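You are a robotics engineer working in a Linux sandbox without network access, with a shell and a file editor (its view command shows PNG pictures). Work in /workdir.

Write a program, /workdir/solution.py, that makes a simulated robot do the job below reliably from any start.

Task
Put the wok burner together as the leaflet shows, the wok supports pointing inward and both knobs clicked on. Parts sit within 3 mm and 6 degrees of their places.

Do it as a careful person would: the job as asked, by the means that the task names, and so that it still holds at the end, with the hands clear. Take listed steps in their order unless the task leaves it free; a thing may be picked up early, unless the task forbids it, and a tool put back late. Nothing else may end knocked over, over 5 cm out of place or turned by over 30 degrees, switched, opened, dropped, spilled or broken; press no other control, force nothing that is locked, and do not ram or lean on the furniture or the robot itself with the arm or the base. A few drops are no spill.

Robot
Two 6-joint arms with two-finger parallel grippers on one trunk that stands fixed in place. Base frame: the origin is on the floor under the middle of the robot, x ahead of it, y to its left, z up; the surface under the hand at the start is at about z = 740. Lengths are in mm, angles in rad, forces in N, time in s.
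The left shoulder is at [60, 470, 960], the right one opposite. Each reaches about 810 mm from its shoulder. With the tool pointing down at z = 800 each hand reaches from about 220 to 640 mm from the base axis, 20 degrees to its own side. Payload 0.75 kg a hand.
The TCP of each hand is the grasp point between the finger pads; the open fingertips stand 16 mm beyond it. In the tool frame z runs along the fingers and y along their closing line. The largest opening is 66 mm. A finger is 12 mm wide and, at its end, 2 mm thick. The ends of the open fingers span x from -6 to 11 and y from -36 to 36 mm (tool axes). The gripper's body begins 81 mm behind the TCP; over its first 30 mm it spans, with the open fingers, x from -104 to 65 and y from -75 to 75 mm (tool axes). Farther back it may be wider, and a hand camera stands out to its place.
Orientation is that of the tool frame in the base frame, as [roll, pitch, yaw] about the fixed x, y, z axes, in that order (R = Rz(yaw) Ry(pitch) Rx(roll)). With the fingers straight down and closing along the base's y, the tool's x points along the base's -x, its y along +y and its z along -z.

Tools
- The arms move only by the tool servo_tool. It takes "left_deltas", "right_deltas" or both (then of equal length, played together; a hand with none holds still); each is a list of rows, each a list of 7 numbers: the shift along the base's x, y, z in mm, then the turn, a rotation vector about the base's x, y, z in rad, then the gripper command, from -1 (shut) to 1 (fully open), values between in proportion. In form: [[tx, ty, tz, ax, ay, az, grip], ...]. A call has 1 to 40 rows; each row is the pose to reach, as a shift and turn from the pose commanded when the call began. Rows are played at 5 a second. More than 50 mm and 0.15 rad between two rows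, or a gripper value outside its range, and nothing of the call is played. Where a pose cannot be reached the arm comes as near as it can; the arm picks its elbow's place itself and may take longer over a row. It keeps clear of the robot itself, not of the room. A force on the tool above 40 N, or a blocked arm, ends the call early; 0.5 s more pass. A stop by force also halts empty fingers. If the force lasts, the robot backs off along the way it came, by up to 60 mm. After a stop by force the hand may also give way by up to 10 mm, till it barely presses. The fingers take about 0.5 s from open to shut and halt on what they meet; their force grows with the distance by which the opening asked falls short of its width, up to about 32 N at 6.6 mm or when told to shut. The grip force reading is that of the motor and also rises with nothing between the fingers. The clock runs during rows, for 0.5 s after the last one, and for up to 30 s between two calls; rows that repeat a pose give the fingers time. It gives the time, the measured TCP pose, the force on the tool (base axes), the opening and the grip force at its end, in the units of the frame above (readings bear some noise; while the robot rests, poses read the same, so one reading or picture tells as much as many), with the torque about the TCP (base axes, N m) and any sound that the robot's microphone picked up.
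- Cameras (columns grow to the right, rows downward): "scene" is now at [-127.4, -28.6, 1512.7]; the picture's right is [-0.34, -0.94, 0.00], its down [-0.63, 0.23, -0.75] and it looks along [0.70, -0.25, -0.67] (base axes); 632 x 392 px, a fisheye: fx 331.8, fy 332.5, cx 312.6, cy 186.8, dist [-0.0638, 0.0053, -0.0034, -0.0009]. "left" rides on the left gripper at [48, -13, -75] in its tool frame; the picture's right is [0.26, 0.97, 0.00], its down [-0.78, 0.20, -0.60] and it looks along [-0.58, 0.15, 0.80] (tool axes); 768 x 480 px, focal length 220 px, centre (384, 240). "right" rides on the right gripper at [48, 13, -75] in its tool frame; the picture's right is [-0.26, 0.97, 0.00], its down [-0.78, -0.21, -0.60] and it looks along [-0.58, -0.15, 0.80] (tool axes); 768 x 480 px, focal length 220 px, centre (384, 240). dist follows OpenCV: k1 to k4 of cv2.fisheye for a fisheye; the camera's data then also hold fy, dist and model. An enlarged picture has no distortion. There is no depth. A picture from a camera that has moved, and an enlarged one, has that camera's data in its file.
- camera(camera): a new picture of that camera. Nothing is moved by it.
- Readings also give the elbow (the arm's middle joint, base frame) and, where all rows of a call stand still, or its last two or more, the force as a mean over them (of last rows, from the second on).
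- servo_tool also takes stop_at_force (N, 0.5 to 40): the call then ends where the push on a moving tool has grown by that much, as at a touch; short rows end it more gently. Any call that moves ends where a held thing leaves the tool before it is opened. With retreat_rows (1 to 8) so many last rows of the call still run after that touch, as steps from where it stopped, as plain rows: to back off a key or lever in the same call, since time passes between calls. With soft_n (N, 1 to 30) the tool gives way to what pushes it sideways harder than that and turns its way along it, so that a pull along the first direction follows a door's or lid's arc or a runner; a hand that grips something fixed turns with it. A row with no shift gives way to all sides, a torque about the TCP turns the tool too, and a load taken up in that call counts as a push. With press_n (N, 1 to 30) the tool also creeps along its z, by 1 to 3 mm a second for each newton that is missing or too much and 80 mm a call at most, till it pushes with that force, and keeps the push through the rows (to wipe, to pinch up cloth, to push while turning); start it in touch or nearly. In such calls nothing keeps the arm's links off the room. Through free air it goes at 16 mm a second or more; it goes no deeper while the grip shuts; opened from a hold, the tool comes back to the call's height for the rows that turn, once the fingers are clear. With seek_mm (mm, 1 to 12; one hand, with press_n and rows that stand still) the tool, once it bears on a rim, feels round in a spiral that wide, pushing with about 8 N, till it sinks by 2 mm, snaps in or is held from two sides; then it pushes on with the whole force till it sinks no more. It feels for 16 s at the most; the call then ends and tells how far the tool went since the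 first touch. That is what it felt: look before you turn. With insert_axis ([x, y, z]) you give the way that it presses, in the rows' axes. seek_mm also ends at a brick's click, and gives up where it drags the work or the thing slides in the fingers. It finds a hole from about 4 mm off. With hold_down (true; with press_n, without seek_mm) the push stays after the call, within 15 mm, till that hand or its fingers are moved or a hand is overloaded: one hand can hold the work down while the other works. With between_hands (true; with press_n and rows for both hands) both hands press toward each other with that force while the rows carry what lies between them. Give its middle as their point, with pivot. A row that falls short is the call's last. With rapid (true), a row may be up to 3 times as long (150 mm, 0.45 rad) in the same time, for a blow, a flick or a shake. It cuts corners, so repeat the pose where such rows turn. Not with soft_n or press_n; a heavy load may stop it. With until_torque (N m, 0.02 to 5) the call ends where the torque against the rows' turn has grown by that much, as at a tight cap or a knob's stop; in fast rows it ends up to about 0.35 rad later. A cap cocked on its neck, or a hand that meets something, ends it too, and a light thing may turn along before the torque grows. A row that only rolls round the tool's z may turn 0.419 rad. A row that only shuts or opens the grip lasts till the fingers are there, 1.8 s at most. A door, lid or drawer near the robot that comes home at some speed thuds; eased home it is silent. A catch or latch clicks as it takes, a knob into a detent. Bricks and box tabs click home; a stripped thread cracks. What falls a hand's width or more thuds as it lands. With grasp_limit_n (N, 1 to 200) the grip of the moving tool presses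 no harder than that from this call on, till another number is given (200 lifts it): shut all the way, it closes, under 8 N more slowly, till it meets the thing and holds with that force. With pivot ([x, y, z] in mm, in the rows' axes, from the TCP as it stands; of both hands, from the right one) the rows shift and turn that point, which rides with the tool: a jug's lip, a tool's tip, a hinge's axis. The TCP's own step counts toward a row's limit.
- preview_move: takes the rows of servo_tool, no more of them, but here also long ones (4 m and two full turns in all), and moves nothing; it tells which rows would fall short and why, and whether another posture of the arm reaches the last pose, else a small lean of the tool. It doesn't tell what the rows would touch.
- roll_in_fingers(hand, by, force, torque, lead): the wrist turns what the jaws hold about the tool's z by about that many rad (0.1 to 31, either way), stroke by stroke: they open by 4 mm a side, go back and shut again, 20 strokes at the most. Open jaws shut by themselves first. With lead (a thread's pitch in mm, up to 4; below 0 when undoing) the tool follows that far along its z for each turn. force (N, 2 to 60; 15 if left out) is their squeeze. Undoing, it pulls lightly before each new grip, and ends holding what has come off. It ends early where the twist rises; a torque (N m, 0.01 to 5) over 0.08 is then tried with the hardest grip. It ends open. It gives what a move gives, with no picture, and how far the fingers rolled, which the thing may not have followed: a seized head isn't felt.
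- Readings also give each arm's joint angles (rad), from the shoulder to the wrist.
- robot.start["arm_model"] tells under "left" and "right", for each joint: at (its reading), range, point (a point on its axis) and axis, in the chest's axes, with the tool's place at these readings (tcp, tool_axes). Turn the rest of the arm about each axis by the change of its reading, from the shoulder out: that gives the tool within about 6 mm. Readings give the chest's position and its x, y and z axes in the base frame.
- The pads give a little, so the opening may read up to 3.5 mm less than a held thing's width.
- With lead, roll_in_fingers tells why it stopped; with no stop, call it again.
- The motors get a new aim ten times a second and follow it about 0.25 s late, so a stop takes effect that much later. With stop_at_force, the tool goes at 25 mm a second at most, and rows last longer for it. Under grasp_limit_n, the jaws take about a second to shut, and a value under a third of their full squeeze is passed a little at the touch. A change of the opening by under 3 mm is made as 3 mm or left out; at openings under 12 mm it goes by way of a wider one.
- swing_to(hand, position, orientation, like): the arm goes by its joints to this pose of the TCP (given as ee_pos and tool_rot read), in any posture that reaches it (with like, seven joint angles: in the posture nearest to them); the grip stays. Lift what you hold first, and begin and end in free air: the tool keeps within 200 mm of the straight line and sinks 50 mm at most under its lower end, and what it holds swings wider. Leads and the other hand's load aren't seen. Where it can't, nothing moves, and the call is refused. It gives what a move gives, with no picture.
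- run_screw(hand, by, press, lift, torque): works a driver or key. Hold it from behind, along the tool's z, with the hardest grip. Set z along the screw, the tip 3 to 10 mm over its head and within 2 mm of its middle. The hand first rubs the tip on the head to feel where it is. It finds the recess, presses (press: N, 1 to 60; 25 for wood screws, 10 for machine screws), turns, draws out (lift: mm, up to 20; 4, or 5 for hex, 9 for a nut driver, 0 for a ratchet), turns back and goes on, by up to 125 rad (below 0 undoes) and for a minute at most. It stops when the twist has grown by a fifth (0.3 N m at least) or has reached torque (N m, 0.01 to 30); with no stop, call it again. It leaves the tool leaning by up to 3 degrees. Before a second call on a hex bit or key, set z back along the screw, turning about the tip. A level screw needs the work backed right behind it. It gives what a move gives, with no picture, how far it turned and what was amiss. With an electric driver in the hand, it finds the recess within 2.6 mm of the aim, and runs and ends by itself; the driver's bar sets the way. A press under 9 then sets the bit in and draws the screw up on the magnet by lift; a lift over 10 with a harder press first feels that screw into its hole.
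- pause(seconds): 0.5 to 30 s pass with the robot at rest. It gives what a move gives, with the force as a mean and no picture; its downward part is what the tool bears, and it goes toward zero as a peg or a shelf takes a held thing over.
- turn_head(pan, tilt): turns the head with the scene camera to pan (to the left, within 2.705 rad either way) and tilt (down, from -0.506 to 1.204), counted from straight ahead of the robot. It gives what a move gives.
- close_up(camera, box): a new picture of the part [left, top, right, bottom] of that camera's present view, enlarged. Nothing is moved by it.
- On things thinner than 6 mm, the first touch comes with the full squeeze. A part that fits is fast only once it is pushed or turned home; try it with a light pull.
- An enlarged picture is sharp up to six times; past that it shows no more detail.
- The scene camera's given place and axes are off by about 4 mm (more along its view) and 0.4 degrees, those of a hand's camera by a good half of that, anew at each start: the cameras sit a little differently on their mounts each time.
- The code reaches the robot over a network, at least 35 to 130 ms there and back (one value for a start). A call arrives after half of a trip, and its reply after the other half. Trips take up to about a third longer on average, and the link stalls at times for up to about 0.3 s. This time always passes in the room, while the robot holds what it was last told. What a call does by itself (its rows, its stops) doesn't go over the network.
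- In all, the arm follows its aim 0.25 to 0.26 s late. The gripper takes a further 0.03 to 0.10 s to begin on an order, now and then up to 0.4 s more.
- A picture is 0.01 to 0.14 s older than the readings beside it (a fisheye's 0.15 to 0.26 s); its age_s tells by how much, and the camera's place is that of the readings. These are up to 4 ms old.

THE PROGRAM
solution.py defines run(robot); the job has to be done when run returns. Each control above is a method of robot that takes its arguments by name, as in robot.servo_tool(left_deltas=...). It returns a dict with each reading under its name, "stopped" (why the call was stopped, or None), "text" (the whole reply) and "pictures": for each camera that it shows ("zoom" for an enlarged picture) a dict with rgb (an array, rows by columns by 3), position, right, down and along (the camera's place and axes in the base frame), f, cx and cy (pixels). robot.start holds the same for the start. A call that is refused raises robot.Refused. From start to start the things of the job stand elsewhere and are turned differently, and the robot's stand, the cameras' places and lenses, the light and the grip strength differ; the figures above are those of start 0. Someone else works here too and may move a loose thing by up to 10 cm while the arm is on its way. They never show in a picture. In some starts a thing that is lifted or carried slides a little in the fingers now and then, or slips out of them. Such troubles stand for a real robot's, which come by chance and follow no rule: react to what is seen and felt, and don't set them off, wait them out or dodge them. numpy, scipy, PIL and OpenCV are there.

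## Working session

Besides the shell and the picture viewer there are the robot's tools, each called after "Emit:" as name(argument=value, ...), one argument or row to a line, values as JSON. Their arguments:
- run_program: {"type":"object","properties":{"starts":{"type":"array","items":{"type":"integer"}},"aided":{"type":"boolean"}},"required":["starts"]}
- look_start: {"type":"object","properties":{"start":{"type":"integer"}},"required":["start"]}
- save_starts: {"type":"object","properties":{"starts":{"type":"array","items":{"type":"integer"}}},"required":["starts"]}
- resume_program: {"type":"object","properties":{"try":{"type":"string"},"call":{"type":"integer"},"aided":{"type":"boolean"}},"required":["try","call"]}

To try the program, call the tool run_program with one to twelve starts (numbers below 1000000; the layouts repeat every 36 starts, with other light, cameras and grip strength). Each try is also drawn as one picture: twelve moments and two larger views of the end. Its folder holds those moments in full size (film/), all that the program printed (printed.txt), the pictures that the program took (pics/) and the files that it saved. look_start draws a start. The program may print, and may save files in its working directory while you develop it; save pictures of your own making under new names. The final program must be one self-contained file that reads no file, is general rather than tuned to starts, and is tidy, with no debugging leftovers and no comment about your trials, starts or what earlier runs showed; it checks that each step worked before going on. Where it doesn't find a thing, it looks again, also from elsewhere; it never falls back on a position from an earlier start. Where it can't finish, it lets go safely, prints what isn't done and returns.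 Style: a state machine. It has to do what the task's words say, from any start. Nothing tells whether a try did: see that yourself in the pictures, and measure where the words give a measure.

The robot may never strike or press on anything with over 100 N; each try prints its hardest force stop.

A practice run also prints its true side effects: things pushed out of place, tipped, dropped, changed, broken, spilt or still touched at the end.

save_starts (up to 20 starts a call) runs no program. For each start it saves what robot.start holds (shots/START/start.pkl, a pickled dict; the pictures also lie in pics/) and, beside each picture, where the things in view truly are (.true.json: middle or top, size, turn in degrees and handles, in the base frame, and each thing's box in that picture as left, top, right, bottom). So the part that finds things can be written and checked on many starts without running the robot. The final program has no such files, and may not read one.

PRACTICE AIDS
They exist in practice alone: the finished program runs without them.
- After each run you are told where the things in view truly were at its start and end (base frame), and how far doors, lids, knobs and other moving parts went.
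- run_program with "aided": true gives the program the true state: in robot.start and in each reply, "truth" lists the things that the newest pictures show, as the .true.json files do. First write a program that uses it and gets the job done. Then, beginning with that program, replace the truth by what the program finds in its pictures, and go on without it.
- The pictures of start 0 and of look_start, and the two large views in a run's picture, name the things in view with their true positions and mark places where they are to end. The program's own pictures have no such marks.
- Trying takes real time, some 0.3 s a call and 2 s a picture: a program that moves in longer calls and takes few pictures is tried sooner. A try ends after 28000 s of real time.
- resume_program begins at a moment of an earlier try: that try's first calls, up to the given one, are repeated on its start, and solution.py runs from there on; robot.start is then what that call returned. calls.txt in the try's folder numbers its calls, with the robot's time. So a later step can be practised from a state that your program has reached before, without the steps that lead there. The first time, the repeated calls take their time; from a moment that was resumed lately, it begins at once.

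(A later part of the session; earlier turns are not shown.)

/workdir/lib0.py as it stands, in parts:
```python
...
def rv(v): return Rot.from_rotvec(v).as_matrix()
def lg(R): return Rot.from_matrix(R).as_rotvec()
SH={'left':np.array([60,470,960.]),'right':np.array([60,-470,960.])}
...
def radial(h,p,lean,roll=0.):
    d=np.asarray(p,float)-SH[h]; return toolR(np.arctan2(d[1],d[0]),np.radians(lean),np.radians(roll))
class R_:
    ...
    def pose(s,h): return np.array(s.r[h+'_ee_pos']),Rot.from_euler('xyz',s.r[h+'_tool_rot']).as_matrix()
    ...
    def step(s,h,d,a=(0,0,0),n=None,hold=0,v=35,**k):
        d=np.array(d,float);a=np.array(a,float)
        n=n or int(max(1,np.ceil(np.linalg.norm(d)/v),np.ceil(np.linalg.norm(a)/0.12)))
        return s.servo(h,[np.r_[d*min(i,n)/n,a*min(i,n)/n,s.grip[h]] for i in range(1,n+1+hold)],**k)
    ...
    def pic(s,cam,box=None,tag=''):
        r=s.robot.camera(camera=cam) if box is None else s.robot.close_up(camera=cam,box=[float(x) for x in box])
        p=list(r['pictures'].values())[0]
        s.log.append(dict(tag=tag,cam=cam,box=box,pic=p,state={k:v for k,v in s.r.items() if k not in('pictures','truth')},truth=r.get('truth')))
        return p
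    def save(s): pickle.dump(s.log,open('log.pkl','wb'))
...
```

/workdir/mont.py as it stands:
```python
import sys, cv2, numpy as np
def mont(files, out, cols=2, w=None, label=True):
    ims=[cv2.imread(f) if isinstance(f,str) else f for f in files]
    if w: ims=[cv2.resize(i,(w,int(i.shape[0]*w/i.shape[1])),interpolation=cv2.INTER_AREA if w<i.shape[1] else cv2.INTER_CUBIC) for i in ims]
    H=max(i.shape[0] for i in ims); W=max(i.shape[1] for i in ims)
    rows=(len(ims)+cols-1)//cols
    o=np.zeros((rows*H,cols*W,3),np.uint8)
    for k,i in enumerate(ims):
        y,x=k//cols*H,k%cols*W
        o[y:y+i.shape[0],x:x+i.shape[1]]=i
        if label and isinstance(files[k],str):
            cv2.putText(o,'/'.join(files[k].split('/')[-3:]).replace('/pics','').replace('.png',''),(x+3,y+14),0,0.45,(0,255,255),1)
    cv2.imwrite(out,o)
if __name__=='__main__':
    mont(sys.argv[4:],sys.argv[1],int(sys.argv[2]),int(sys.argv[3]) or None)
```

```bash
cd /workdir; head -60 runs/003_start0/printed.txt | cut -c1-190
```

```text
/workdir/runs/003_start0 ['.link', 'solution.py', 'printed.txt', 'pics'] True
(array([ 2.1,  1.1, -6.4]), array([-0.65, -0.49, -0.18]))
 2.4 [ 447.9 -101.1  906.4] [ 179.11   25.1  -136.71] F [2.1, 3.7, 6.6] T [-0.29, 0.27, 0.01] gap 66.0 0.2 q [0.754, 0.421, 0.0, 1.571, 0.026, 0.714, -0.023]
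(array([0.5, 2.5, 4.2]), array([ 0.2 , -0.63, -0.22]))
 3.3 [ 449.5 -102.5  895.8] [ 179.68   24.41 -136.42] F [-4.6, -5.7, 3.1] T [-0.26, 0.31, 0.05] gap 66.0 0.0 q [0.754, 0.44, 0.0, 1.573, 0.014, 0.703, -0.017]
(array([0. , 1.4, 3.3]), array([ 0.19, -0.08, -0.16]))
 4.1 [ 450.  -101.4  896.7] [-179.91   24.81 -136.31] F [-10.6, -10.2, -1.7] T [0.29, -0.27, 0.01] gap 66.0 0.0 q [0.756, 0.44, 0.0, 1.573, 0.002, 0.696, -0.009]
(array([0. , 1. , 2.9]), array([ 0.11, -0.16,  0.3 ]))
 4.9 [ 450.  -101.   897.1] [ 179.97   24.81 -136.82] F [-8.4, -8.2, -2.0] T [0.06, 0.01, -0.01] gap 66.0 0.0 q [0.757, 0.44, 0.0, 1.571, -0.002, 0.698, 0.005]
(array([ 0.7, -1.4,  1.6]), array([0.11, 0.  , 0.24]))
 5.8 [449.3 -98.6 898.4] [-179.91   24.92 -136.71] F [-8.8, -9.6, -4.6] T [0.29, -0.22, -0.03] gap 66.0 0.0 q [0.764, 0.44, 0.0, 1.566, -0.009, 0.703, 0.014]
real 4.2516233921051025
ax0 1 6.6 [450.1 -97.8 900.3] [-179.91   24.98 -136.71] F [-10.2, -9.8, -2.9] T [0.26, -0.25, 0.0] gap 66.0 0.0 q [0.764, 0.44, 0.0, 1.559, -0.009, 0.707, 0.014]
ax0 1 7.4 [450.3 -97.6 900.7] [-179.91   25.1  -136.71] F [-10.7, -11.3, -2.5] T [0.13, -0.18, 0.0] gap 66.0 0.1 q [0.764, 0.44, 0.0, 1.557, -0.009, 0.707, 0.014]
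ax0 1 8.2 [451.2 -96.9 902.4] [-179.91   25.27 -136.71] F [-11.3, -9.3, -2.7] T [0.23, -0.3, 0.0] gap 66.0 0.0 q [0.764, 0.44, 0.0, 1.553, -0.009, 0.709, 0.012]
ax0 1 9.1 [451.9 -97.2 902.6] [-179.79   25.27 -136.71] F [-12.2, -9.2, -2.2] T [0.22, -0.34, 0.0] gap 66.0 0.1 q [0.763, 0.442, 0.0, 1.55, -0.007, 0.71, 0.01]
ax0 1 9.9 [453.1 -96.7 904.5] [-179.79   25.44 -136.19] F [-12.3, -11.6, -1.2] T [0.23, -0.31, -0.01] gap 66.0 0.0 q [0.759, 0.442, 0.0, 1.545, -0.002, 0.712, -0.003]
ax0 1 10.7 [454.7 -96.3 904.2] [-179.79   25.38 -136.08] F [-12.8, -10.7, -2.2] T [0.18, -0.28, 0.01] gap 66.0 0.1 q [0.757, 0.445, 0.0, 1.538, 0.0, 0.716, -0.007]
ax0 1 11.5 [455.8 -96.4 904.3] [-179.79   25.38 -136.19] F [-13.8, -11.2, -1.3] T [0.21, -0.32, -0.03] gap 66.0 0.0 q [0.756, 0.449, 0.0, 1.534, 0.002, 0.716, -0.01]
ax0 1 12.4 [456.9 -96.3 903.9] [-179.79   25.38 -136.19] F [-13.4, -10.9, -1.5] T [0.23, -0.31, 0.0] gap 66.0 0.0 q [0.754, 0.45, 0.0, 1.531, 0.002, 0.717, -0.012]
ax0 -1 13.2 [456.9 -96.4 903.9] [-179.79   25.38 -136.19] F [-12.2, -11.8, -1.9] T [0.27, -0.28, 0.02] gap 66.0 0.0 q [0.754, 0.45, 0.0, 1.529, 0.002, 0.719, -0.012]
ax0 -1 14.0 [457.  -96.3 904. ] [-179.79   25.38 -136.19] F [-3.4, -3.0, 1.3] T [-0.06, 0.12, 0.02] gap 66.0 0.0 q [0.754, 0.45, 0.0, 1.529, 0.002, 0.719, -0.012]
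ax0 -1 14.9 [457.  -96.3 903.9] [-179.79   25.38 -136.19] F [-3.2, -2.2, 0.9] T [-0.03, 0.1, 0.04] gap 66.0 0.1 q [0.754, 0.452, 0.0, 1.529, 0.002, 0.719, -0.012]
ax0 -1 15.7 [456.8 -96.1 903.7] [-179.79   25.38 -136.19] F [5.7, 3.9, 2.3] T [-0.1, 0.2, 0.02] gap 66.0 0.1 q [0.756, 0.452, 0.0, 1.529, 0.002, 0.719, -0.01]
ax0 -1 16.6 [456.2 -96.1 903.8] [-179.79   25.32 -136.19] F [7.3, 5.1, 3.3] T [-0.17, 0.28, -0.02] gap 66.0 0.1 q [0.756, 0.452, 0.0, 1.531, 0.002, 0.719, -0.01]
ax0 -1 17.4 [454.7 -95.5 902.5] [-179.79   25.21 -136.19] F [7.3, 6.1, 3.6] T [-0.2, 0.31, 0.0] gap 66.0 0.0 q [0.759, 0.452, 0.0, 1.532, 0.0, 0.719, -0.005]
ax0 -1 18.4 [453.5 -96.8 900.4] [-179.79   24.92 -136.19] F [8.5, 7.0, 2.5] T [-0.24, 0.31, 0.0] gap 66.0 0.0 q [0.759, 0.452, 0.0, 1.539, 0.0, 0.716, -0.005]
ax0 -1 19.2 [453.  -96.2 900.3] [-179.79   24.92 -136.19] F [5.4, 5.7, 0.8] T [-0.1, 0.16, 0.04] gap 66.0 0.1 q [0.761, 0.452, 0.0, 1.541, -0.002, 0.716, -0.003]
ax1 1 20.0 [452.1 -95.6 899.9] [-179.79   24.92 -136.08] F [5.7, 4.8, 1.1] T [-0.09, 0.18, -0.01] gap 66.0 0.0 q [0.763, 0.452, 0.0, 1.541, -0.003, 0.716, -0.002]
ax1 1 20.8 [451.8 -95.3 899.9] [-179.79   24.92 -136.08] F [0.9, -1.7, 0.3] T [0.06, 0.07, -0.03] gap 66.0 0.0 q [0.764, 0.452, 0.0, 1.541, -0.003, 0.716, 0.0]
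ax1 1 21.6 [451.1 -94.5 900.2] [-179.79   24.92 -136.08] F [-3.5, -5.3, -1.3] T [0.15, -0.05, 0.0] gap 66.0 0.0 q [0.766, 0.452, 0.0, 1.541, -0.005, 0.716, 0.003]
ax1 1 22.4 [450.5 -93.7 900. ] [-179.79   24.92 -136.08] F [-4.4, -6.2, -1.8] T [0.14, -0.1, 0.02] gap 66.0 0.0 q [0.768, 0.452, 0.0, 1.541, -0.007, 0.716, 0.007]
ax1 1 23.3 [450.6 -92.7 900.9] [-179.79   24.98 -136.19] F [-8.8, -10.9, -2.1] T [0.31, -0.23, 0.0] gap 66.0 0.1 q [0.77, 0.452, 0.0, 1.538, -0.007, 0.717, 0.009]
ax1 1 24.1 [450.6 -91.5 902. ] [-179.91   25.21 -136.19] F [-10.6, -12.1, -2.2] T [0.3, -0.23, 0.0] gap 66.0 0.1 q [0.771, 0.452, 0.0, 1.534, -0.009, 0.717, 0.01]
ax1 1 24.9 [450.3 -90.4 902.6] [-179.91   25.21 -136.19] F [-10.3, -12.0, -2.4] T [0.21, -0.14, -0.03] gap 66.0 0.1 q [0.775, 0.452, 0.0, 1.532, -0.01, 0.717, 0.016]
ax1 1 25.8 [450.3 -90.  902.9] [-179.91   25.32 -136.19] F [-9.2, -10.1, -1.7] T [0.23, -0.16, -0.03] gap 66.0 0.0 q [0.775, 0.452, 0.0, 1.531, -0.01, 0.719, 0.016]
ax1 -1 26.6 [450.2 -89.9 903.1] [-179.91   25.32 -136.19] F [-8.1, -9.2, -2.4] T [0.2, -0.16, 0.03] gap 66.0 0.0 q [0.775, 0.452, 0.0, 1.531, -0.01, 0.719, 0.016]
ax1 -1 27.4 [450.3 -89.8 903.2] [-179.91   25.32 -136.19] F [-5.3, -5.5, -0.4] T [0.18, -0.15, 0.03] gap 66.0 0.1 q [0.775, 0.452, 0.0, 1.531, -0.01, 0.719, 0.016]
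ax1 -1 28.2 [450.6 -90.  903.3] [-179.91   25.32 -136.19] F [-3.0, -1.7, 1.2] T [-0.11, 0.01, -0.01] gap 66.0 0.0 q [0.775, 0.452, 0.0, 1.529, -0.01, 0.719, 0.014]
ax1 -1 29.1 [450.6 -90.1 903.2] [-179.91   25.32 -136.19] F [3.3, 2.8, 1.1] T [-0.06, 0.03, 0.02] gap 66.0 0.1 q [0.773, 0.452, 0.0, 1.531, -0.01, 0.719, 0.014]
ax1 -1 29.9 [451.4 -91.  902.8] [-179.79   25.27 -136.08] F [6.0, 7.3, 2.3] T [-0.2, 0.09, 0.05] gap 66.0 0.0 q [0.771, 0.452, 0.0, 1.531, -0.007, 0.719, 0.01]
ax1 -1 30.7 [451.4 -92.2 901.8] [-179.79   25.1  -136.13] F [6.9, 8.2, 2.7] T [-0.29, 0.23, -0.02] gap 66.0 0.1 q [0.77, 0.452, 0.0, 1.532, -0.007, 0.719, 0.009]
ax1 -1 31.5 [450.7 -93.2 900.1] [-179.79   24.92 -136.13] F [7.3, 8.0, 2.1] T [-0.33, 0.24, 0.0] gap 66.0 0.1 q [0.768, 0.452, 0.0, 1.538, -0.007, 0.717, 0.007]
ax1 -1 32.4 [450.1 -94.4 898.6] [-179.79   24.69 -136.08] F [9.0, 9.3, 2.3] T [-0.3, 0.25, 0.03] gap 66.0 0.0 q [0.768, 0.452, 0.0, 1.543, -0.005, 0.716, 0.005]
ax2 1 33.2 [449.9 -94.8 898.2] [-179.79   24.64 -136.08] F [7.2, 6.6, 0.9] T [-0.26, 0.14, -0.01] gap 66.0 0.0 q [0.768, 0.452, 0.0, 1.545, -0.005, 0.716, 0.005]
ax2 1 34.0 [449.9 -94.9 898.1] [-179.79   24.64 -136.08] F [6.4, 6.1, 0.3] T [-0.1, 0.05, -0.03] gap 66.0 0.1 q [0.768, 0.452, 0.0, 1.545, -0.005, 0.716, 0.005]
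ax2 1 34.8 [449.8 -95.1 898.1] [-179.79   24.64 -136.08] F [0.7, 1.1, -3.5] T [0.2, -0.2, -0.04] gap 66.0 0.0 q [0.768, 0.452, 0.0, 1.545, -0.005, 0.716, 0.005]
ax2 1 35.6 [449.5 -95.4 898. ] [-179.79   24.52 -136.08] F [3.1, 4.0, -2.5] T [0.21, -0.24, 0.0] gap 66.0 0.1 q [0.768, 0.452, 0.0, 1.545, -0.005, 0.717, 0.005]
ax2 1 36.5 [449.2 -95.7 898.1] [-179.79   24.29 -136.08] F [0.4, 1.9, -2.2] T [0.26, -0.28, 0.01] gap 66.0 0.1 q [0.768, 0.452, 0.0, 1.545, -0.005, 0.721, 0.005]
ax2 1 37.3 [449.2 -95.7 898.3] [-179.79   24.29 -136.08] F [0.5, 0.9, -4.9] T [0.21, -0.3, 0.02] gap 66.0 0.0 q [0.766, 0.452, 0.0, 1.545, -0.005, 0.721, 0.005]
ax2 1 38.2 [449.  -95.9 898.4] [-179.79   24.29 -136.08] F [1.8, 2.3, -4.8] T [0.23, -0.22, 0.0] gap 66.0 0.0 q [0.766, 0.45, 0.0, 1.545, -0.005, 0.723, 0.005]
ax2 1 39.0 [448.8 -96.5 898.2] [-179.79   24.12 -136.08] F [-0.2, 1.0, -5.1] T [0.24, -0.28, -0.01] gap 66.0 0.0 q [0.766, 0.45, 0.0, 1.545, -0.005, 0.726, 0.003]
ax2 -1 39.8 [448.9 -96.5 898.4] [-179.79   24.12 -136.08] F [0.5, 2.3, -5.0] T [0.23, -0.3, 0.0] gap 66.0 0.0 q [0.766, 0.45, 0.0, 1.545, -0.005, 0.726, 0.003]
ax2 -1 40.7 [449.  -96.5 898.7] [-179.79   24.24 -136.08] F [2.2, 3.3, -2.5] T [-0.05, 0.02, 0.01] gap 66.0 0.1 q [0.766, 0.45, 0.0, 1.545, -0.005, 0.726, 0.003]
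ax2 -1 41.5 [449.3 -96.4 899. ] [-179.79   24.24 -136.08] F [5.3, 5.4, -0.9] T [-0.27, 0.16, 0.0] gap 66.0 0.0 q [0.766, 0.45, 0.0, 1.545, -0.005, 0.726, 0.003]
ax2 -1 42.4 [449.6 -96.2 899.3] [-179.79   24.29 -136.08] F [2.0, 2.3, 1.0] T [-0.31, 0.26, 0.01] gap 66.0 0.1 q [0.766, 0.45, 0.0, 1.545, -0.005, 0.724, 0.003]
ax2 -1 43.2 [450.1 -96.  899.5] [-179.79   24.47 -136.13] F [6.9, 6.8, 1.6] T [-0.3, 0.28, 0.0] gap 66.0 0.1 q [0.766, 0.45, 0.0, 1.545, -0.005, 0.721, 0.003]
ax2 -1 44.0 [450.2 -96.  899.5] [-179.79   24.58 -136.08] F [4.5, 5.9, 1.1] T [-0.3, 0.25, 0.0] gap 66.0 0.1 q [0.766, 0.449, 0.0, 1.545, -0.005, 0.719, 0.003]
ax2 -1 44.9 [450.4 -96.  899.6] [-179.79   24.69 -136.08] F [2.4, 3.5, 0.8] T [-0.31, 0.27, 0.01] gap 66.0 0.0 q [0.764, 0.449, 0.0, 1.545, -0.003, 0.717, 0.002]
ax2 -1 45.7 [450.4 -96.1 899.5] [-179.79   24.69 -136.08] F [4.0, 4.7, 1.6] T [-0.3, 0.27, 0.0] gap 66.0 0.0 q [0.764, 0.449, 0.0, 1.545, -0.003, 0.717, 0.002]
```

```bash
cd /workdir; cat >> lib0.py <<'EOF'
class Kin:
    def __init__(s,start,h):
        m=start['arm_model'][h]; s.ix=[0,1,3,4,5,6]
        s.at=np.array(m['at'])[s.ix]; s.pt=np.array(m['point'])[s.ix]+[0,0,960]; s.ax=np.array(m['axis'])[s.ix]
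        s.ax/=np.linalg.norm(s.ax,axis=1)[:,None]
        s.tcp=np.array(m['tcp'])+[0,0,960]; s.R=Rot.from_matrix(np.array(m['tool_axes']).T).as_matrix()
    def fk(s,q,jac=False):
        R=np.eye(3);t=np.zeros(3);A=[];P=[]
        for i in range(6):
            A.append(R@s.ax[i]);P.append(R@s.pt[i]+t)
            Q=rv(s.ax[i]*(q[i]-s.at[i])); t=t+R@(s.pt[i]-Q@s.pt[i]); R=R@Q
        p=R@s.tcp+t
        if jac:
            A=np.array(A);P=np.array(P)
            return p,R@s.R,np.vstack([np.cross(A,p-P).T,A.T])
        return p,R@s.R
    def ik(s,p,R,q):
        q=np.array(q,float)
        for i in range(60):
            p0,R0,J=s.fk(q,True); e=np.r_[p-p0,lg(R@R0.T)*200]; J[3:]*=200
            if np.linalg.norm(e)<1e-3: break
            d=np.linalg.solve(J.T@J+np.eye(6)*10,J.T@e); q+=d*min(1,0.3/np.abs(d).max())
        return q
EOF
cat > exp.py <<'EOF'
import time
def run(robot):
    b=R_(robot); rng=np.random.default_rng(0); t0=time.time()
    fr=[t for t in robot.start['truth'] if t['name']=='burner frame'] if isinstance(robot.start['truth'],list) else [t for t in robot.start['truth']['things'] if t['name']=='burner frame']
    C=np.array(fr[0]['centre'])+[16,0,0]
    cmd={h:b.pose(h) for h in SH}; data=[]
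    def to(h,p,R,**k):
        b.step(h,p-cmd[h][0],lg(R@cmd[h][1].T),**k); cmd[h]=(p,R)
        data.append((h,p,R,{k:v for k,v in b.r.items() if k not in ('pictures','truth')},k))
    park={'left':np.array([250,430,1050.]),'right':np.array([250,-430,1050.])}
    for h in SH: to(h,park[h],radial(h,park[h],0))
    b.r=robot.turn_head(pan=float(np.arctan2(C[1],C[0]+150)),tilt=0.88)
    b.pic('scene',tag='scene')
    b.pic('scene',[250,130,376,256],tag='scene')
    for h in SH:
        K=Kin(robot.start,h)
        P=np.r_[C[:2],900.]; R=radial(h,P,35)
        to(h,P+[0,0,80],R); to(h,P,R)
        q0=K.ik(P,R,np.array(b.r[h+'_joint angles'])[K.ix])
        q=q0.copy()
        for i in range(36):
            amp=[0.03,0.01,0.02][i%3]
            q=np.clip(q+rng.uniform(-amp,amp,6)*[0.6,0.6,1,2,2,2],q0-0.04,q0+0.04)
            to(h,*K.fk(q),hold=int(i%4==3)*3)
            if i%3==0: b.pic(h,tag='small')
        for i in range(8):
            P=np.r_[C[:2]+rng.uniform(-60,60,2),rng.uniform(880,960)]; P[:2]+=(SH[h]-P)[:2]*0.08
            R=radial(h,P,rng.uniform(22,45),rng.uniform(-40,40))
            to(h,P,R); b.pic(h,tag='big')
        to(h,park[h],radial(h,park[h],0))
    b.save(); pickle.dump((data,{k:v for k,v in robot.start.items() if k!='pictures'}),open('data.pkl','wb'))
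    print(t0,time.time()-t0)
EOF
cat lib0.py exp.py > solution.py
```

```text
(no output)
```

Emit:
run_program(
  starts=[2,8,10],
  aided=true,
)

```text
start 2: the program ran to its end; ended at 115 s after 139 calls; force stops 0; side effects: none; picture: runs/004_start2/film.png
truly, at the start (base frame, mm): enamel drip pan middle [479.0, -377.0, 749.0], turned -108.0 degrees; burner head middle [263.0, 99.0, 767.0], turned -85.0 degrees; small flame cap middle [579.0, -102.0, 752.0], turned 74.0 degrees; small flame cap middle [314.0, -305.0, 752.0], turned 140.0 degrees; small flame cap middle [237.0, -543.0, 752.0], turned 177.0 degrees; small flame cap middle [298.0, -510.0, 752.0], turned 93.0 degrees; small flame cap middle [619.0, -454.0, 752.0], turned -169.0 degrees; large flame cap middle [288.0, -443.0, 752.0], turned 179.0 degrees; wind ring middle [441.0, 76.0, 770.0], turned -83.0 degrees; wok support middle [420.0, -548.0, 757.0], turned -108.0 degrees; wok support middle [345.0, -537.0, 757.0], turned -94.0 degrees; wok support middle [552.0, 251.0, 757.0], turned 12.0 degrees; wok support middle [351.0, 333.0, 757.0], turned 163.0 degrees; red valve knob middle [354.0, 265.0, 751.0], turned -7.0 degrees; black valve knob middle [259.0, 194.0, 751.0], turned -77.0 degrees; burner frame middle [390.0, -145.0, 785.0], turned -90.0 degrees
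truly, at the end (base frame, mm): enamel drip pan middle [479.0, -377.0, 749.0], turned -108.0 degrees; burner head middle [263.0, 99.0, 767.0], turned -85.0 degrees; small flame cap middle [579.0, -102.0, 752.0], turned 74.0 degrees; small flame cap middle [314.0, -305.0, 752.0], turned 140.0 degrees; small flame cap middle [216.0, -284.0, 752.0], turned 173.0 degrees; small flame cap middle [237.0, -543.0, 752.0], turned 177.0 degrees; small flame cap middle [298.0, -510.0, 752.0], turned 93.0 degrees; small flame cap middle [619.0, -454.0, 752.0], turned -169.0 degrees; large flame cap middle [288.0, -443.0, 752.0], turned 179.0 degrees; wind ring middle [441.0, 76.0, 770.0], turned -83.0 degrees; wok support middle [420.0, -548.0, 757.0], turned -108.0 degrees; wok support middle [345.0, -537.0, 757.0], turned -94.0 degrees; wok support middle [552.0, 251.0, 757.0], turned 12.0 degrees; wok support middle [351.0, 333.0, 757.0], turned 163.0 degrees; red valve knob middle [354.0, 265.0, 751.0], turned -7.0 degrees; black valve knob middle [259.0, 194.0, 751.0], turned -77.0 degrees
1798172001.5190828 164.01203966140747

start 8: the program ran to its end; ended at 119 s after 139 calls; force stops 0; side effects: none; picture: runs/004_start8/film.png
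truly, at the start (base frame, mm): enamel drip pan middle [529.0, -209.0, 749.0], turned -96.0 degrees; burner head middle [379.0, 257.0, 767.0], turned -179.0 degrees; small flame cap middle [280.0, -1.0, 752.0], turned -118.0 degrees; small flame cap middle [401.0, -245.0, 752.0], turned 106.0 degrees; small flame cap middle [352.0, -216.0, 752.0], turned -139.0 degrees; small flame cap middle [339.0, -146.0, 752.0], turned -152.0 degrees; small flame cap middle [377.0, -446.0, 752.0], turned 77.0 degrees; large flame cap middle [482.0, -389.0, 752.0], turned 179.0 degrees; wind ring middle [574.0, 335.0, 770.0], turned 178.0 degrees; wok support middle [362.0, -310.0, 757.0], turned -153.0 degrees; wok support middle [603.0, -340.0, 757.0], turned -23.0 degrees; wok support middle [398.0, 452.0, 757.0], turned -141.0 degrees; wok support middle [652.0, 490.0, 757.0], turned -26.0 degrees; red valve knob middle [339.0, 367.0, 751.0], turned 84.0 degrees; black valve knob middle [425.0, 369.0, 751.0], turned -114.0 degrees; burner frame middle [440.0, 5.0, 785.0], turned -90.0 degrees
truly, at the end (base frame, mm): enamel drip pan middle [529.0, -209.0, 749.0], turned -96.0 degrees; burner head middle [379.0, 257.0, 767.0], turned -179.0 degrees; small flame cap middle [280.0, -1.0, 752.0], turned -118.0 degrees; small flame cap middle [401.0, -245.0, 752.0], turned 106.0 degrees; small flame cap middle [352.0, -216.0, 752.0], turned -139.0 degrees; small flame cap middle [339.0, -146.0, 752.0], turned -152.0 degrees; small flame cap middle [377.0, -446.0, 752.0], turned 77.0 degrees; small flame cap middle [659.0, -472.0, 752.0], turned -54.0 degrees; large flame cap middle [482.0, -389.0, 752.0], turned 179.0 degrees; wind ring middle [574.0, 335.0, 770.0], turned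 178.0 degrees; wok support middle [362.0, -310.0, 757.0], turned -153.0 degrees; wok support middle [603.0, -340.0, 757.0], turned -23.0 degrees; wok support middle [398.0, 452.0, 757.0], turned -141.0 degrees; wok support middle [652.0, 490.0, 757.0], turned -26.0 degrees; red valve knob middle [339.0, 367.0, 751.0], turned 84.0 degrees; black valve knob middle [425.0, 369.0, 751.0], turned -114.0 degrees
1798171997.1243176 163.34853339195251

start 10: the program ran to its end; ended at 113 s after 139 calls; force stops 0; side effects: none; picture: runs/004_start10/film.png
truly, at the start (base frame, mm): enamel drip pan middle [529.0, -313.0, 749.0], turned -88.0 degrees; burner head middle [355.0, 107.0, 767.0], turned -90.0 degrees; small flame cap middle [352.0, -262.0, 752.0], turned 95.0 degrees; small flame cap middle [386.0, -313.0, 752.0], turned -81.0 degrees; small flame cap middle [557.0, -495.0, 752.0], turned -24.0 degrees; small flame cap middle [342.0, -441.0, 752.0], turned 99.0 degrees; small flame cap middle [263.0, -297.0, 752.0], turned -62.0 degrees; large flame cap middle [714.0, -442.0, 752.0], turned -151.0 degrees; wind ring middle [541.0, 119.0, 770.0], turned -91.0 degrees; wok support middle [442.0, -490.0, 757.0], turned -56.0 degrees; wok support middle [544.0, -557.0, 757.0], turned -7.0 degrees; wok support middle [545.0, 401.0, 757.0], turned 23.0 degrees; wok support middle [487.0, 291.0, 757.0], turned -7.0 degrees; red valve knob middle [386.0, 329.0, 751.0], turned -113.0 degrees; black valve knob middle [265.0, 15.0, 751.0], turned -92.0 degrees; burner frame middle [440.0, -95.0, 785.0], turned -90.0 degrees
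truly, at the end (base frame, mm): enamel drip pan middle [529.0, -313.0, 749.0], turned -88.0 degrees; burner head middle [355.0, 107.0, 767.0], turned -90.0 degrees; small flame cap middle [352.0, -262.0, 752.0], turned 95.0 degrees; small flame cap middle [386.0, -313.0, 752.0], turned -81.0 degrees; small flame cap middle [557.0, -495.0, 752.0], turned -24.0 degrees; small flame cap middle [342.0, -441.0, 752.0], turned 99.0 degrees; small flame cap middle [263.0, -297.0, 752.0], turned -62.0 degrees; small flame cap middle [672.0, -504.0, 752.0], turned 124.0 degrees; large flame cap middle [714.0, -442.0, 752.0], turned -151.0 degrees; wind ring middle [541.0, 119.0, 770.0], turned -91.0 degrees; wok support middle [442.0, -490.0, 757.0], turned -56.0 degrees; wok support middle [544.0, -557.0, 757.0], turned -7.0 degrees; wok support middle [545.0, 401.0, 757.0], turned 23.0 degrees; wok support middle [487.0, 291.0, 757.0], turned -7.0 degrees; red valve knob middle [386.0, 329.0, 751.0], turned -113.0 degrees; black valve knob middle [265.0, 15.0, 751.0], turned -92.0 degrees
1798171999.3072343 158.88337469100952
```

```bash
cd /workdir; cat > an2.py <<'EOF'
from lib0 import *
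import sys
for st in (2,8,10):
    data,start=pickle.load(open(f'runs/004_start{st}/data.pkl','rb'))
    for h in SH:
        K=Kin(start,h); rows=[]
        for hh,p,R,r,k in data:
            if hh!=h: continue
            qr=np.array(r[h+'_joint angles'])[K.ix]
            qm=K.ik(np.array(r[h+'_ee_pos']),Rot.from_euler('xyz',r[h+'_tool_rot']).as_matrix(),qr)
            qc=K.ik(p,R,qr); rows.append((qr,qm,qc,k.get('hold',0)))
        qr,qm,qc,hold=[np.array(x) for x in zip(*rows)]
        print(st,h,'qm-qr',(qm-qr).mean(0)*1e3,(qm-qr).std(0)*1e3)
        dq=np.diff(qm,axis=0); e=(qc-qm)[1:]
        sm=np.arange(len(dq)); sm=(sm>=2)&(sm<38)
        for name,m in (('small',sm),('big',~sm)):
            print('  ',name,'up ',np.array([e[m&(dq[:,j]>0.002),j].mean() for j in range(6)])*1e3,'sd',np.array([e[m&(dq[:,j]>0.002),j].std() for j in range(6)])*1e3)
            print('  ',name,'dn ',np.array([e[m&(dq[:,j]<-0.002),j].mean() for j in range(6)])*1e3,'sd',np.array([e[m&(dq[:,j]<-0.002),j].std() for j in range(6)])*1e3)
        if st==2 and h=='right':
            for i in range(1,len(qc)): print(np.round((qc[i]-qc[i-1])*1e3),np.round(dq[i-1]*1e3,1),np.round(e[i-1]*1e3,1),hold[i])
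EOF
python3 an2.py 2>/dev/null; ls runs/004_start2/pics | wc -l; python3 mont.py v/a.png 2 0 $(ls runs/004_start2/pics/*_left.png | sed -n '2p;15p;17p') $(ls runs/004_start2/pics/*_right.png | sed -n '2p;15p;17p')
```

```text
2 left qm-qr [-0.1   0.77 -1.33 -0.03  0.96 -0.31] [0.65 3.06 6.24 1.33 3.28 1.58]
   small up  [  14.29  135.67 -260.26  -21.86  100.4     1.79] sd [ 1.31  9.31 14.05  4.23 10.2   5.94]
   small dn  [  10.03  105.55 -261.14  -23.6    96.16    0.  ] sd [ 1.08  3.94 14.75  4.39  9.38  6.32]
   big up  [ 16.74  71.48 -99.97 -51.01  25.34  30.07] sd [ 2.13 67.11 71.52 22.42 52.48 29.95]
   big dn  [  25.9    40.02 -109.48  -24.98    5.14   14.71] sd [ 32.23  27.16 119.    10.34  42.63  26.83]
2 right qm-qr [-0.09  0.35 -0.28 -0.31  0.15  0.02] [0.81 0.65 0.89 3.04 1.16 3.47]
   small up  [  7.47  14.5   -5.99 -38.43   1.96  40.3 ] sd [1.69 0.   3.88 6.12 3.57 9.27]
   small dn  [  3.76 -13.96 -18.16 -39.85  -2.78  41.2 ] sd [ 2.14  0.85  2.34 10.47  6.17  8.49]
   big up  [  6.93  13.42   0.44 -53.25   1.56  37.44] sd [ 2.5   3.09  7.63 29.79  4.06 38.79]
   big dn  [  2.52  -9.83 -18.01 -21.09  -2.87  33.75] sd [ 2.51  2.4   2.18 11.44  3.6  15.59]
[ 547.  623. -234.    0. -999.    0.] [  551.    603.6  -198.     11.2 -1005.6    -6.2] [  5.3   7.5 -15.8 -19.6  -0.6  13.8] 0
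[  -0.  129.  127.    0. -256.   -0.] [   2.2  122.4  117.4   15.7 -256.7  -17.8] [  3.2  14.2  -6.  -35.2  -0.3  31.4] 0
[ 14. -15.  13.  35.  36. -21.] [  9.7   0.5   8.1  35.7  30.8 -29.1] [  7.   -1.2  -1.6 -36.2   4.8  39.3] 0
[  4.  -3.  -3.  -3.   2. -15.] [ 5.5 -0.4  2.3 -6.8  2.1 -2.4] [  5.1  -4.2  -6.7 -32.7   4.4  26.1] 0
[ -2. -12.  10.   9. -29.  16.] [ -0.2   0.5   5.1   5.5 -20.9  10. ] [  3.1 -16.6  -2.  -29.6  -3.6  32.4] 0
[12. 17. 20. -9. 31. 57.] [ 10.9  -0.5  22.  -11.1  25.3  59.3] [  3.7   1.2  -3.5 -27.7   2.4  30.1] 3
[ 0.  3.  0. -1. -0.  4.] [ 0.1 -0.4  2.7  3.1 -3.3 -3. ] [  3.7   4.6  -6.2 -31.7   5.8  36.7] 0
[ -5.   6.  -0. -32.  -9. -34.] [ -3.3   1.8  -0.  -22.3   0.1 -30.8] [  2.    9.2  -6.2 -41.9  -3.   33.3] 0
[ -1.  -3.  -5.  10. -45.  34.] [  0.1  -0.   -0.5  -3.  -43.5  35.4] [  1.1   6.6 -10.3 -28.6  -4.8  32. ] 0
[  2.   4.   5.   3. -18.   0.] [ -1.9  -0.9   0.7  11.1 -19.9 -10.5] [  5.2  11.4  -6.4 -36.4  -3.3  42.5] 3
[  2.   8.   0.  25.  40. -12.] [  0.5   4.7  -0.8  27.5  30.5 -13.2] [  6.4  14.5  -5.6 -38.8   5.9  43.8] 0
[-12.  -4.  -0.  -7.  11. -45.] [ -4.6   0.9   0.7 -15.9  11.1 -27.2] [ -0.9   9.7  -6.4 -30.2   5.5  26.3] 0
[ 3. -3. -6. 11.  3. -1.] [-1.4 -1.7  2.2  7.5  2.6 -4.8] [  3.2   8.8 -14.7 -26.6   5.4  30.4] 0
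[ 10. -10.   6. -14. -26.  14.] [  4.3  -0.1   0.7   1.1 -18.5  -3.9] [  8.5  -1.   -9.2 -41.4  -2.1  48.3] 3
[ -5.  -6.  -0. -36.   1. -37.] [ -1.    0.4  -1.2 -20.8  -0.3 -39.8] [  4.5  -7.5  -8.  -56.8  -0.4  51.4] 0
[ -4.   5.  -0.   2. -11.   2.] [-1.7 -0.  -0.3 -6.6  0.2  4.8] [  2.2  -2.9  -7.7 -47.9 -11.6  48.9] 0
[-12.   5.   0.  12.   9.  -2.] [-13.    0.4   3.5  11.2 -10.5  -5.6] [  3.5   1.8 -11.2 -47.5   7.8  52.2] 0
[-9.  3. -6. 36. 46. -0.] [-8.8  0.2 -0.  21.6 49.4 18.2] [  3.1   4.4 -17.5 -33.2   4.5  34. ] 3
[ 1.  2. -7. -7. -0. 16.] [-2.6 -0.1 -2.6  7.1  2.8  0.7] [  6.7   6.9 -22.1 -47.8   1.7  49.3] 0
[ -4.  -6.  13.   7.  -2. -16.] [-1.8 -0.   0.4  3.3 -2.1 -9.8] [  4.8   0.6  -9.7 -44.2   1.9  43.1] 0
[-15. -17.   1. -37.   2.  -0.] [-13.4  -0.   -1.1 -40.5   9.3   1.4] [  2.8 -16.7  -7.8 -40.8  -5.5  41.8] 0
[-1. -1. -5. 10. -0.  9.] [-4.5 -4.9  0.5 17.1 -2.1 -1.6] [  6.7 -13.1 -13.7 -48.   -3.4  52.4] 3
[-10.  -4.   1.  -6. -37.  -9.] [ -8.1  -1.2  -0.2  -5.3 -28.8  -6.2] [  4.8 -15.4 -12.6 -48.6 -11.3  49.6] 0
[ 16. -10.   5.  34. -13.  -0.] [ 11.1 -10.1   0.9  24.  -16.3   5. ] [  9.7 -14.8  -8.9 -38.9  -8.1  44.5] 0
[ 4.  2. -0. -0.  8. 17.] [ 6.6 -0.6  0.8  1.4 -2.8 20.7] [  7.  -12.1  -9.7 -40.3   2.3  40.4] 0
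[  8.  -2.   0. -33.  -6.  -8.] [  5.6  -0.4  -1.3 -21.3  -1.1 -24.8] [  9.2 -13.8  -8.4 -52.   -2.5  56.9] 3
[-11.  16. -24. -47. -21.  59.] [ -5.6   0.1 -16.  -41.8 -14.9  56. ] [  4.    1.8 -16.8 -57.2  -8.8  59.8] 0
[-3.  4. -7.  3. 18.  9.] [  0.8  -0.7  -5.8 -24.5   9.5  37.8] [  0.4   6.5 -17.5 -29.2   0.   30.7] 0
[12.  2. 19. 27. 22.  4.] [ 3.1  0.2  6.2 29.4 20.4 -6.3] [  8.9   8.1  -4.4 -31.7   1.8  41.2] 0
[  5.  -5.   2. -30.  29. -40.] [  6.1   0.2   2.2 -28.5  32.3 -28.5] [  7.5   2.7  -4.9 -33.6  -1.7  30.1] 3
[  1.   0.   3.  10. -16.   5.] [ 0.   0.4  0.4 15.6 -9.5 -8.5] [  8.4   2.8  -1.8 -38.8  -7.9  43.6] 0
[-2.  3.  6.  7. 16.  2.] [0.3 0.2 9.3 8.3 4.7 5.9] [  6.    5.3  -4.7 -40.3   3.   39.3] 0
[ -1.  -8. -16.  23.  -0. -37.] [ -0.8  -0.5  -4.7  25.7   7.7 -42.6] [  5.5  -1.8 -16.2 -42.6  -4.7  45.3] 0
[ 6.  2.  1. 14. -1. -1.] [ 2.9 -0.3  0.   8.5 -1.5  2.2] [  8.2   0.5 -15.6 -37.4  -3.7  42.1] 3
[ -6.  -8.   8.  26.   1. -10.] [-1.6 -0.5  1.  23.8 -4.1 -5. ] [  4.   -7.3  -8.1 -35.6   0.9  37.6] 0
[  3.   2.   7. -13. -40.  45.] [  0.    0.8   0.8  -0.3 -26.5  27.3] [  6.7  -5.8  -1.7 -48.8 -12.8  55.6] 0
[ 5. -5. -6.  5. 12.  4.] [  4.1  -0.5   1.6 -12.5  -8.9  25.7] [  7.3 -10.7  -9.4 -30.8   7.6  34.1] 0
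[ -7.  -3.   0.   8. -23. -34.] [ -4.9  -1.2   1.1  22.2  -7.6 -46.2] [  4.8 -12.  -10.3 -45.   -7.5  46.3] 3
[ -63.  -87.  259.  -34. -239.  467.] [ -58.1  -87.2  251.5   28.3 -241.6  401.7] [  -0.   -11.7   -2.7 -106.8   -4.5  111.1] 0
[  47.  -28. -122.   -6.  315. -335.] [  40.1  -29.9 -106.3  -87.4  306.7 -247.9] [  6.9  -9.7 -18.3 -25.7   4.2  24.2] 0
[-11. -48.  -0.   0. -79. -26.] [ -9.7 -45.3  -3.8  19.4 -73.7 -50.5] [  6.1 -11.9 -14.8 -45.   -0.7  48.5] 0
[  74.   71. -135.   -1.  199. -355.] [  70.4   41.4 -131.3  -12.8  198.4 -331.7] [ 10.1  17.5 -18.8 -33.1  -0.1  25. ] 0
[-30.  25. -33.   1. -10. 366.] [-22.2  30.3 -32.9  -5.8  -8.9 355.7] [  2.4  12.4 -18.5 -26.6  -0.9  35.3] 0
[-103.   89. -233.    0.  265.  432.] [ -99.    87.6 -229.   -27.1  258.   458.6] [ -1.1  13.6 -22.1   0.8   5.9   8.5] 0
[ -25.   18.  294.   -2. -473. -965.] [  -30.8    16.1   274.8    58.8  -456.8 -1016.5] [  4.8  15.4  -3.  -59.7 -10.3  59.6] 0
[ 108.  -14. -257.    1.  223.  463.] [ 103.6   -1.4 -242.6  -30.1  209.8  493.3] [  9.1   2.3 -17.9 -28.4   3.3  29.4] 0
[-540. -738.  300.   -0. 1064.  -21.] [-533.6 -729.8  268.9  -15.  1073.1    5.2] [  3.   -6.   13.5 -13.6  -5.6   2.9] 0
8 left qm-qr [ 0.05 -0.28  0.08 -0.09  0.17  0.01] [0.74 0.7  1.23 1.88 1.45 2.27]
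   small up  [  7.01  10.88 -11.34 -19.91  11.42  25.76] sd [1.51 6.86 5.8  5.01 6.12 4.57]
   small dn  [  3.51    nan -23.43 -28.45   2.46  22.4 ] sd [1.85  nan 5.82 5.33 4.39 6.12]
   big up  [  8.22  15.3   -1.19 -40.02   6.72  41.46] sd [ 2.14  1.35  7.49 16.6   7.4  17.91]
   big dn  [  2.08 -19.03 -25.07 -23.61  -1.96  21.9 ] sd [ 2.91 15.35  4.83 10.64  5.82 16.47]
8 right qm-qr [-0.06  0.01 -0.    0.39 -0.14 -0.6 ] [0.77 0.85 1.13 1.35 1.12 1.67]
   small up  [ 11.85  -6.72  -3.49 -41.93  -3.95  46.47] sd [1.41 0.   3.65 3.59 4.78 5.59]
   small dn  [  6.14    nan  -6.04 -44.94 -10.41  40.08] sd [1.29  nan 6.81 6.98 4.65 5.61]
   big up  [ 12.33  11.03   8.77 -42.28  -1.28  42.42] sd [ 1.52  2.28 10.5   9.09 11.86 26.37]
   big dn  [  5.94 -17.66 -14.55 -39.66 -14.21  38.18] sd [ 2.85  8.75  7.94 19.    6.68  9.98]
10 left qm-qr [ 0.18 -0.12  0.51  0.04  0.06 -0.1 ] [0.61 0.92 1.6  1.19 1.45 1.31]
   small up  [  7.67  12.53 -27.47 -25.82   7.78  26.61] sd [1.26 2.25 7.09 3.29 5.22 5.13]
   small dn  [  4.94  -8.65 -28.72 -30.85   6.67  20.71] sd [1.09 0.   6.04 3.86 4.88 4.72]
   big up  [  7.9   22.23   6.29 -40.19  -2.71  50.3 ] sd [ 0.48 19.56 16.15 12.64 10.86 16.07]
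   big dn  [  5.22 -21.36 -38.05 -36.62  -3.39  22.67] sd [ 1.03 14.5  38.42 13.13 24.71 13.13]
10 right qm-qr [-0.3   0.38 -0.01  0.66 -0.37 -0.93] [0.8  0.69 0.82 2.41 1.02 2.84]
   small up  [  5.11  17.93 -11.25 -21.8   11.69  26.21] sd [1.82 0.   2.22 7.45 4.14 8.03]
   small dn  [  1.97    nan -20.72 -23.29   3.44  22.99] sd [1.51  nan 2.52 7.96 5.49 8.63]
   big up  [  5.89  14.02   0.66 -24.68   9.8    9.94] sd [ 2.7   1.52 12.22 13.46  6.98 16.16]
   big dn  [ -1.16 -19.97 -18.11  -4.23   0.57  21.55] sd [ 5.24  6.64  3.58 12.77  7.87 14.49]
90
```

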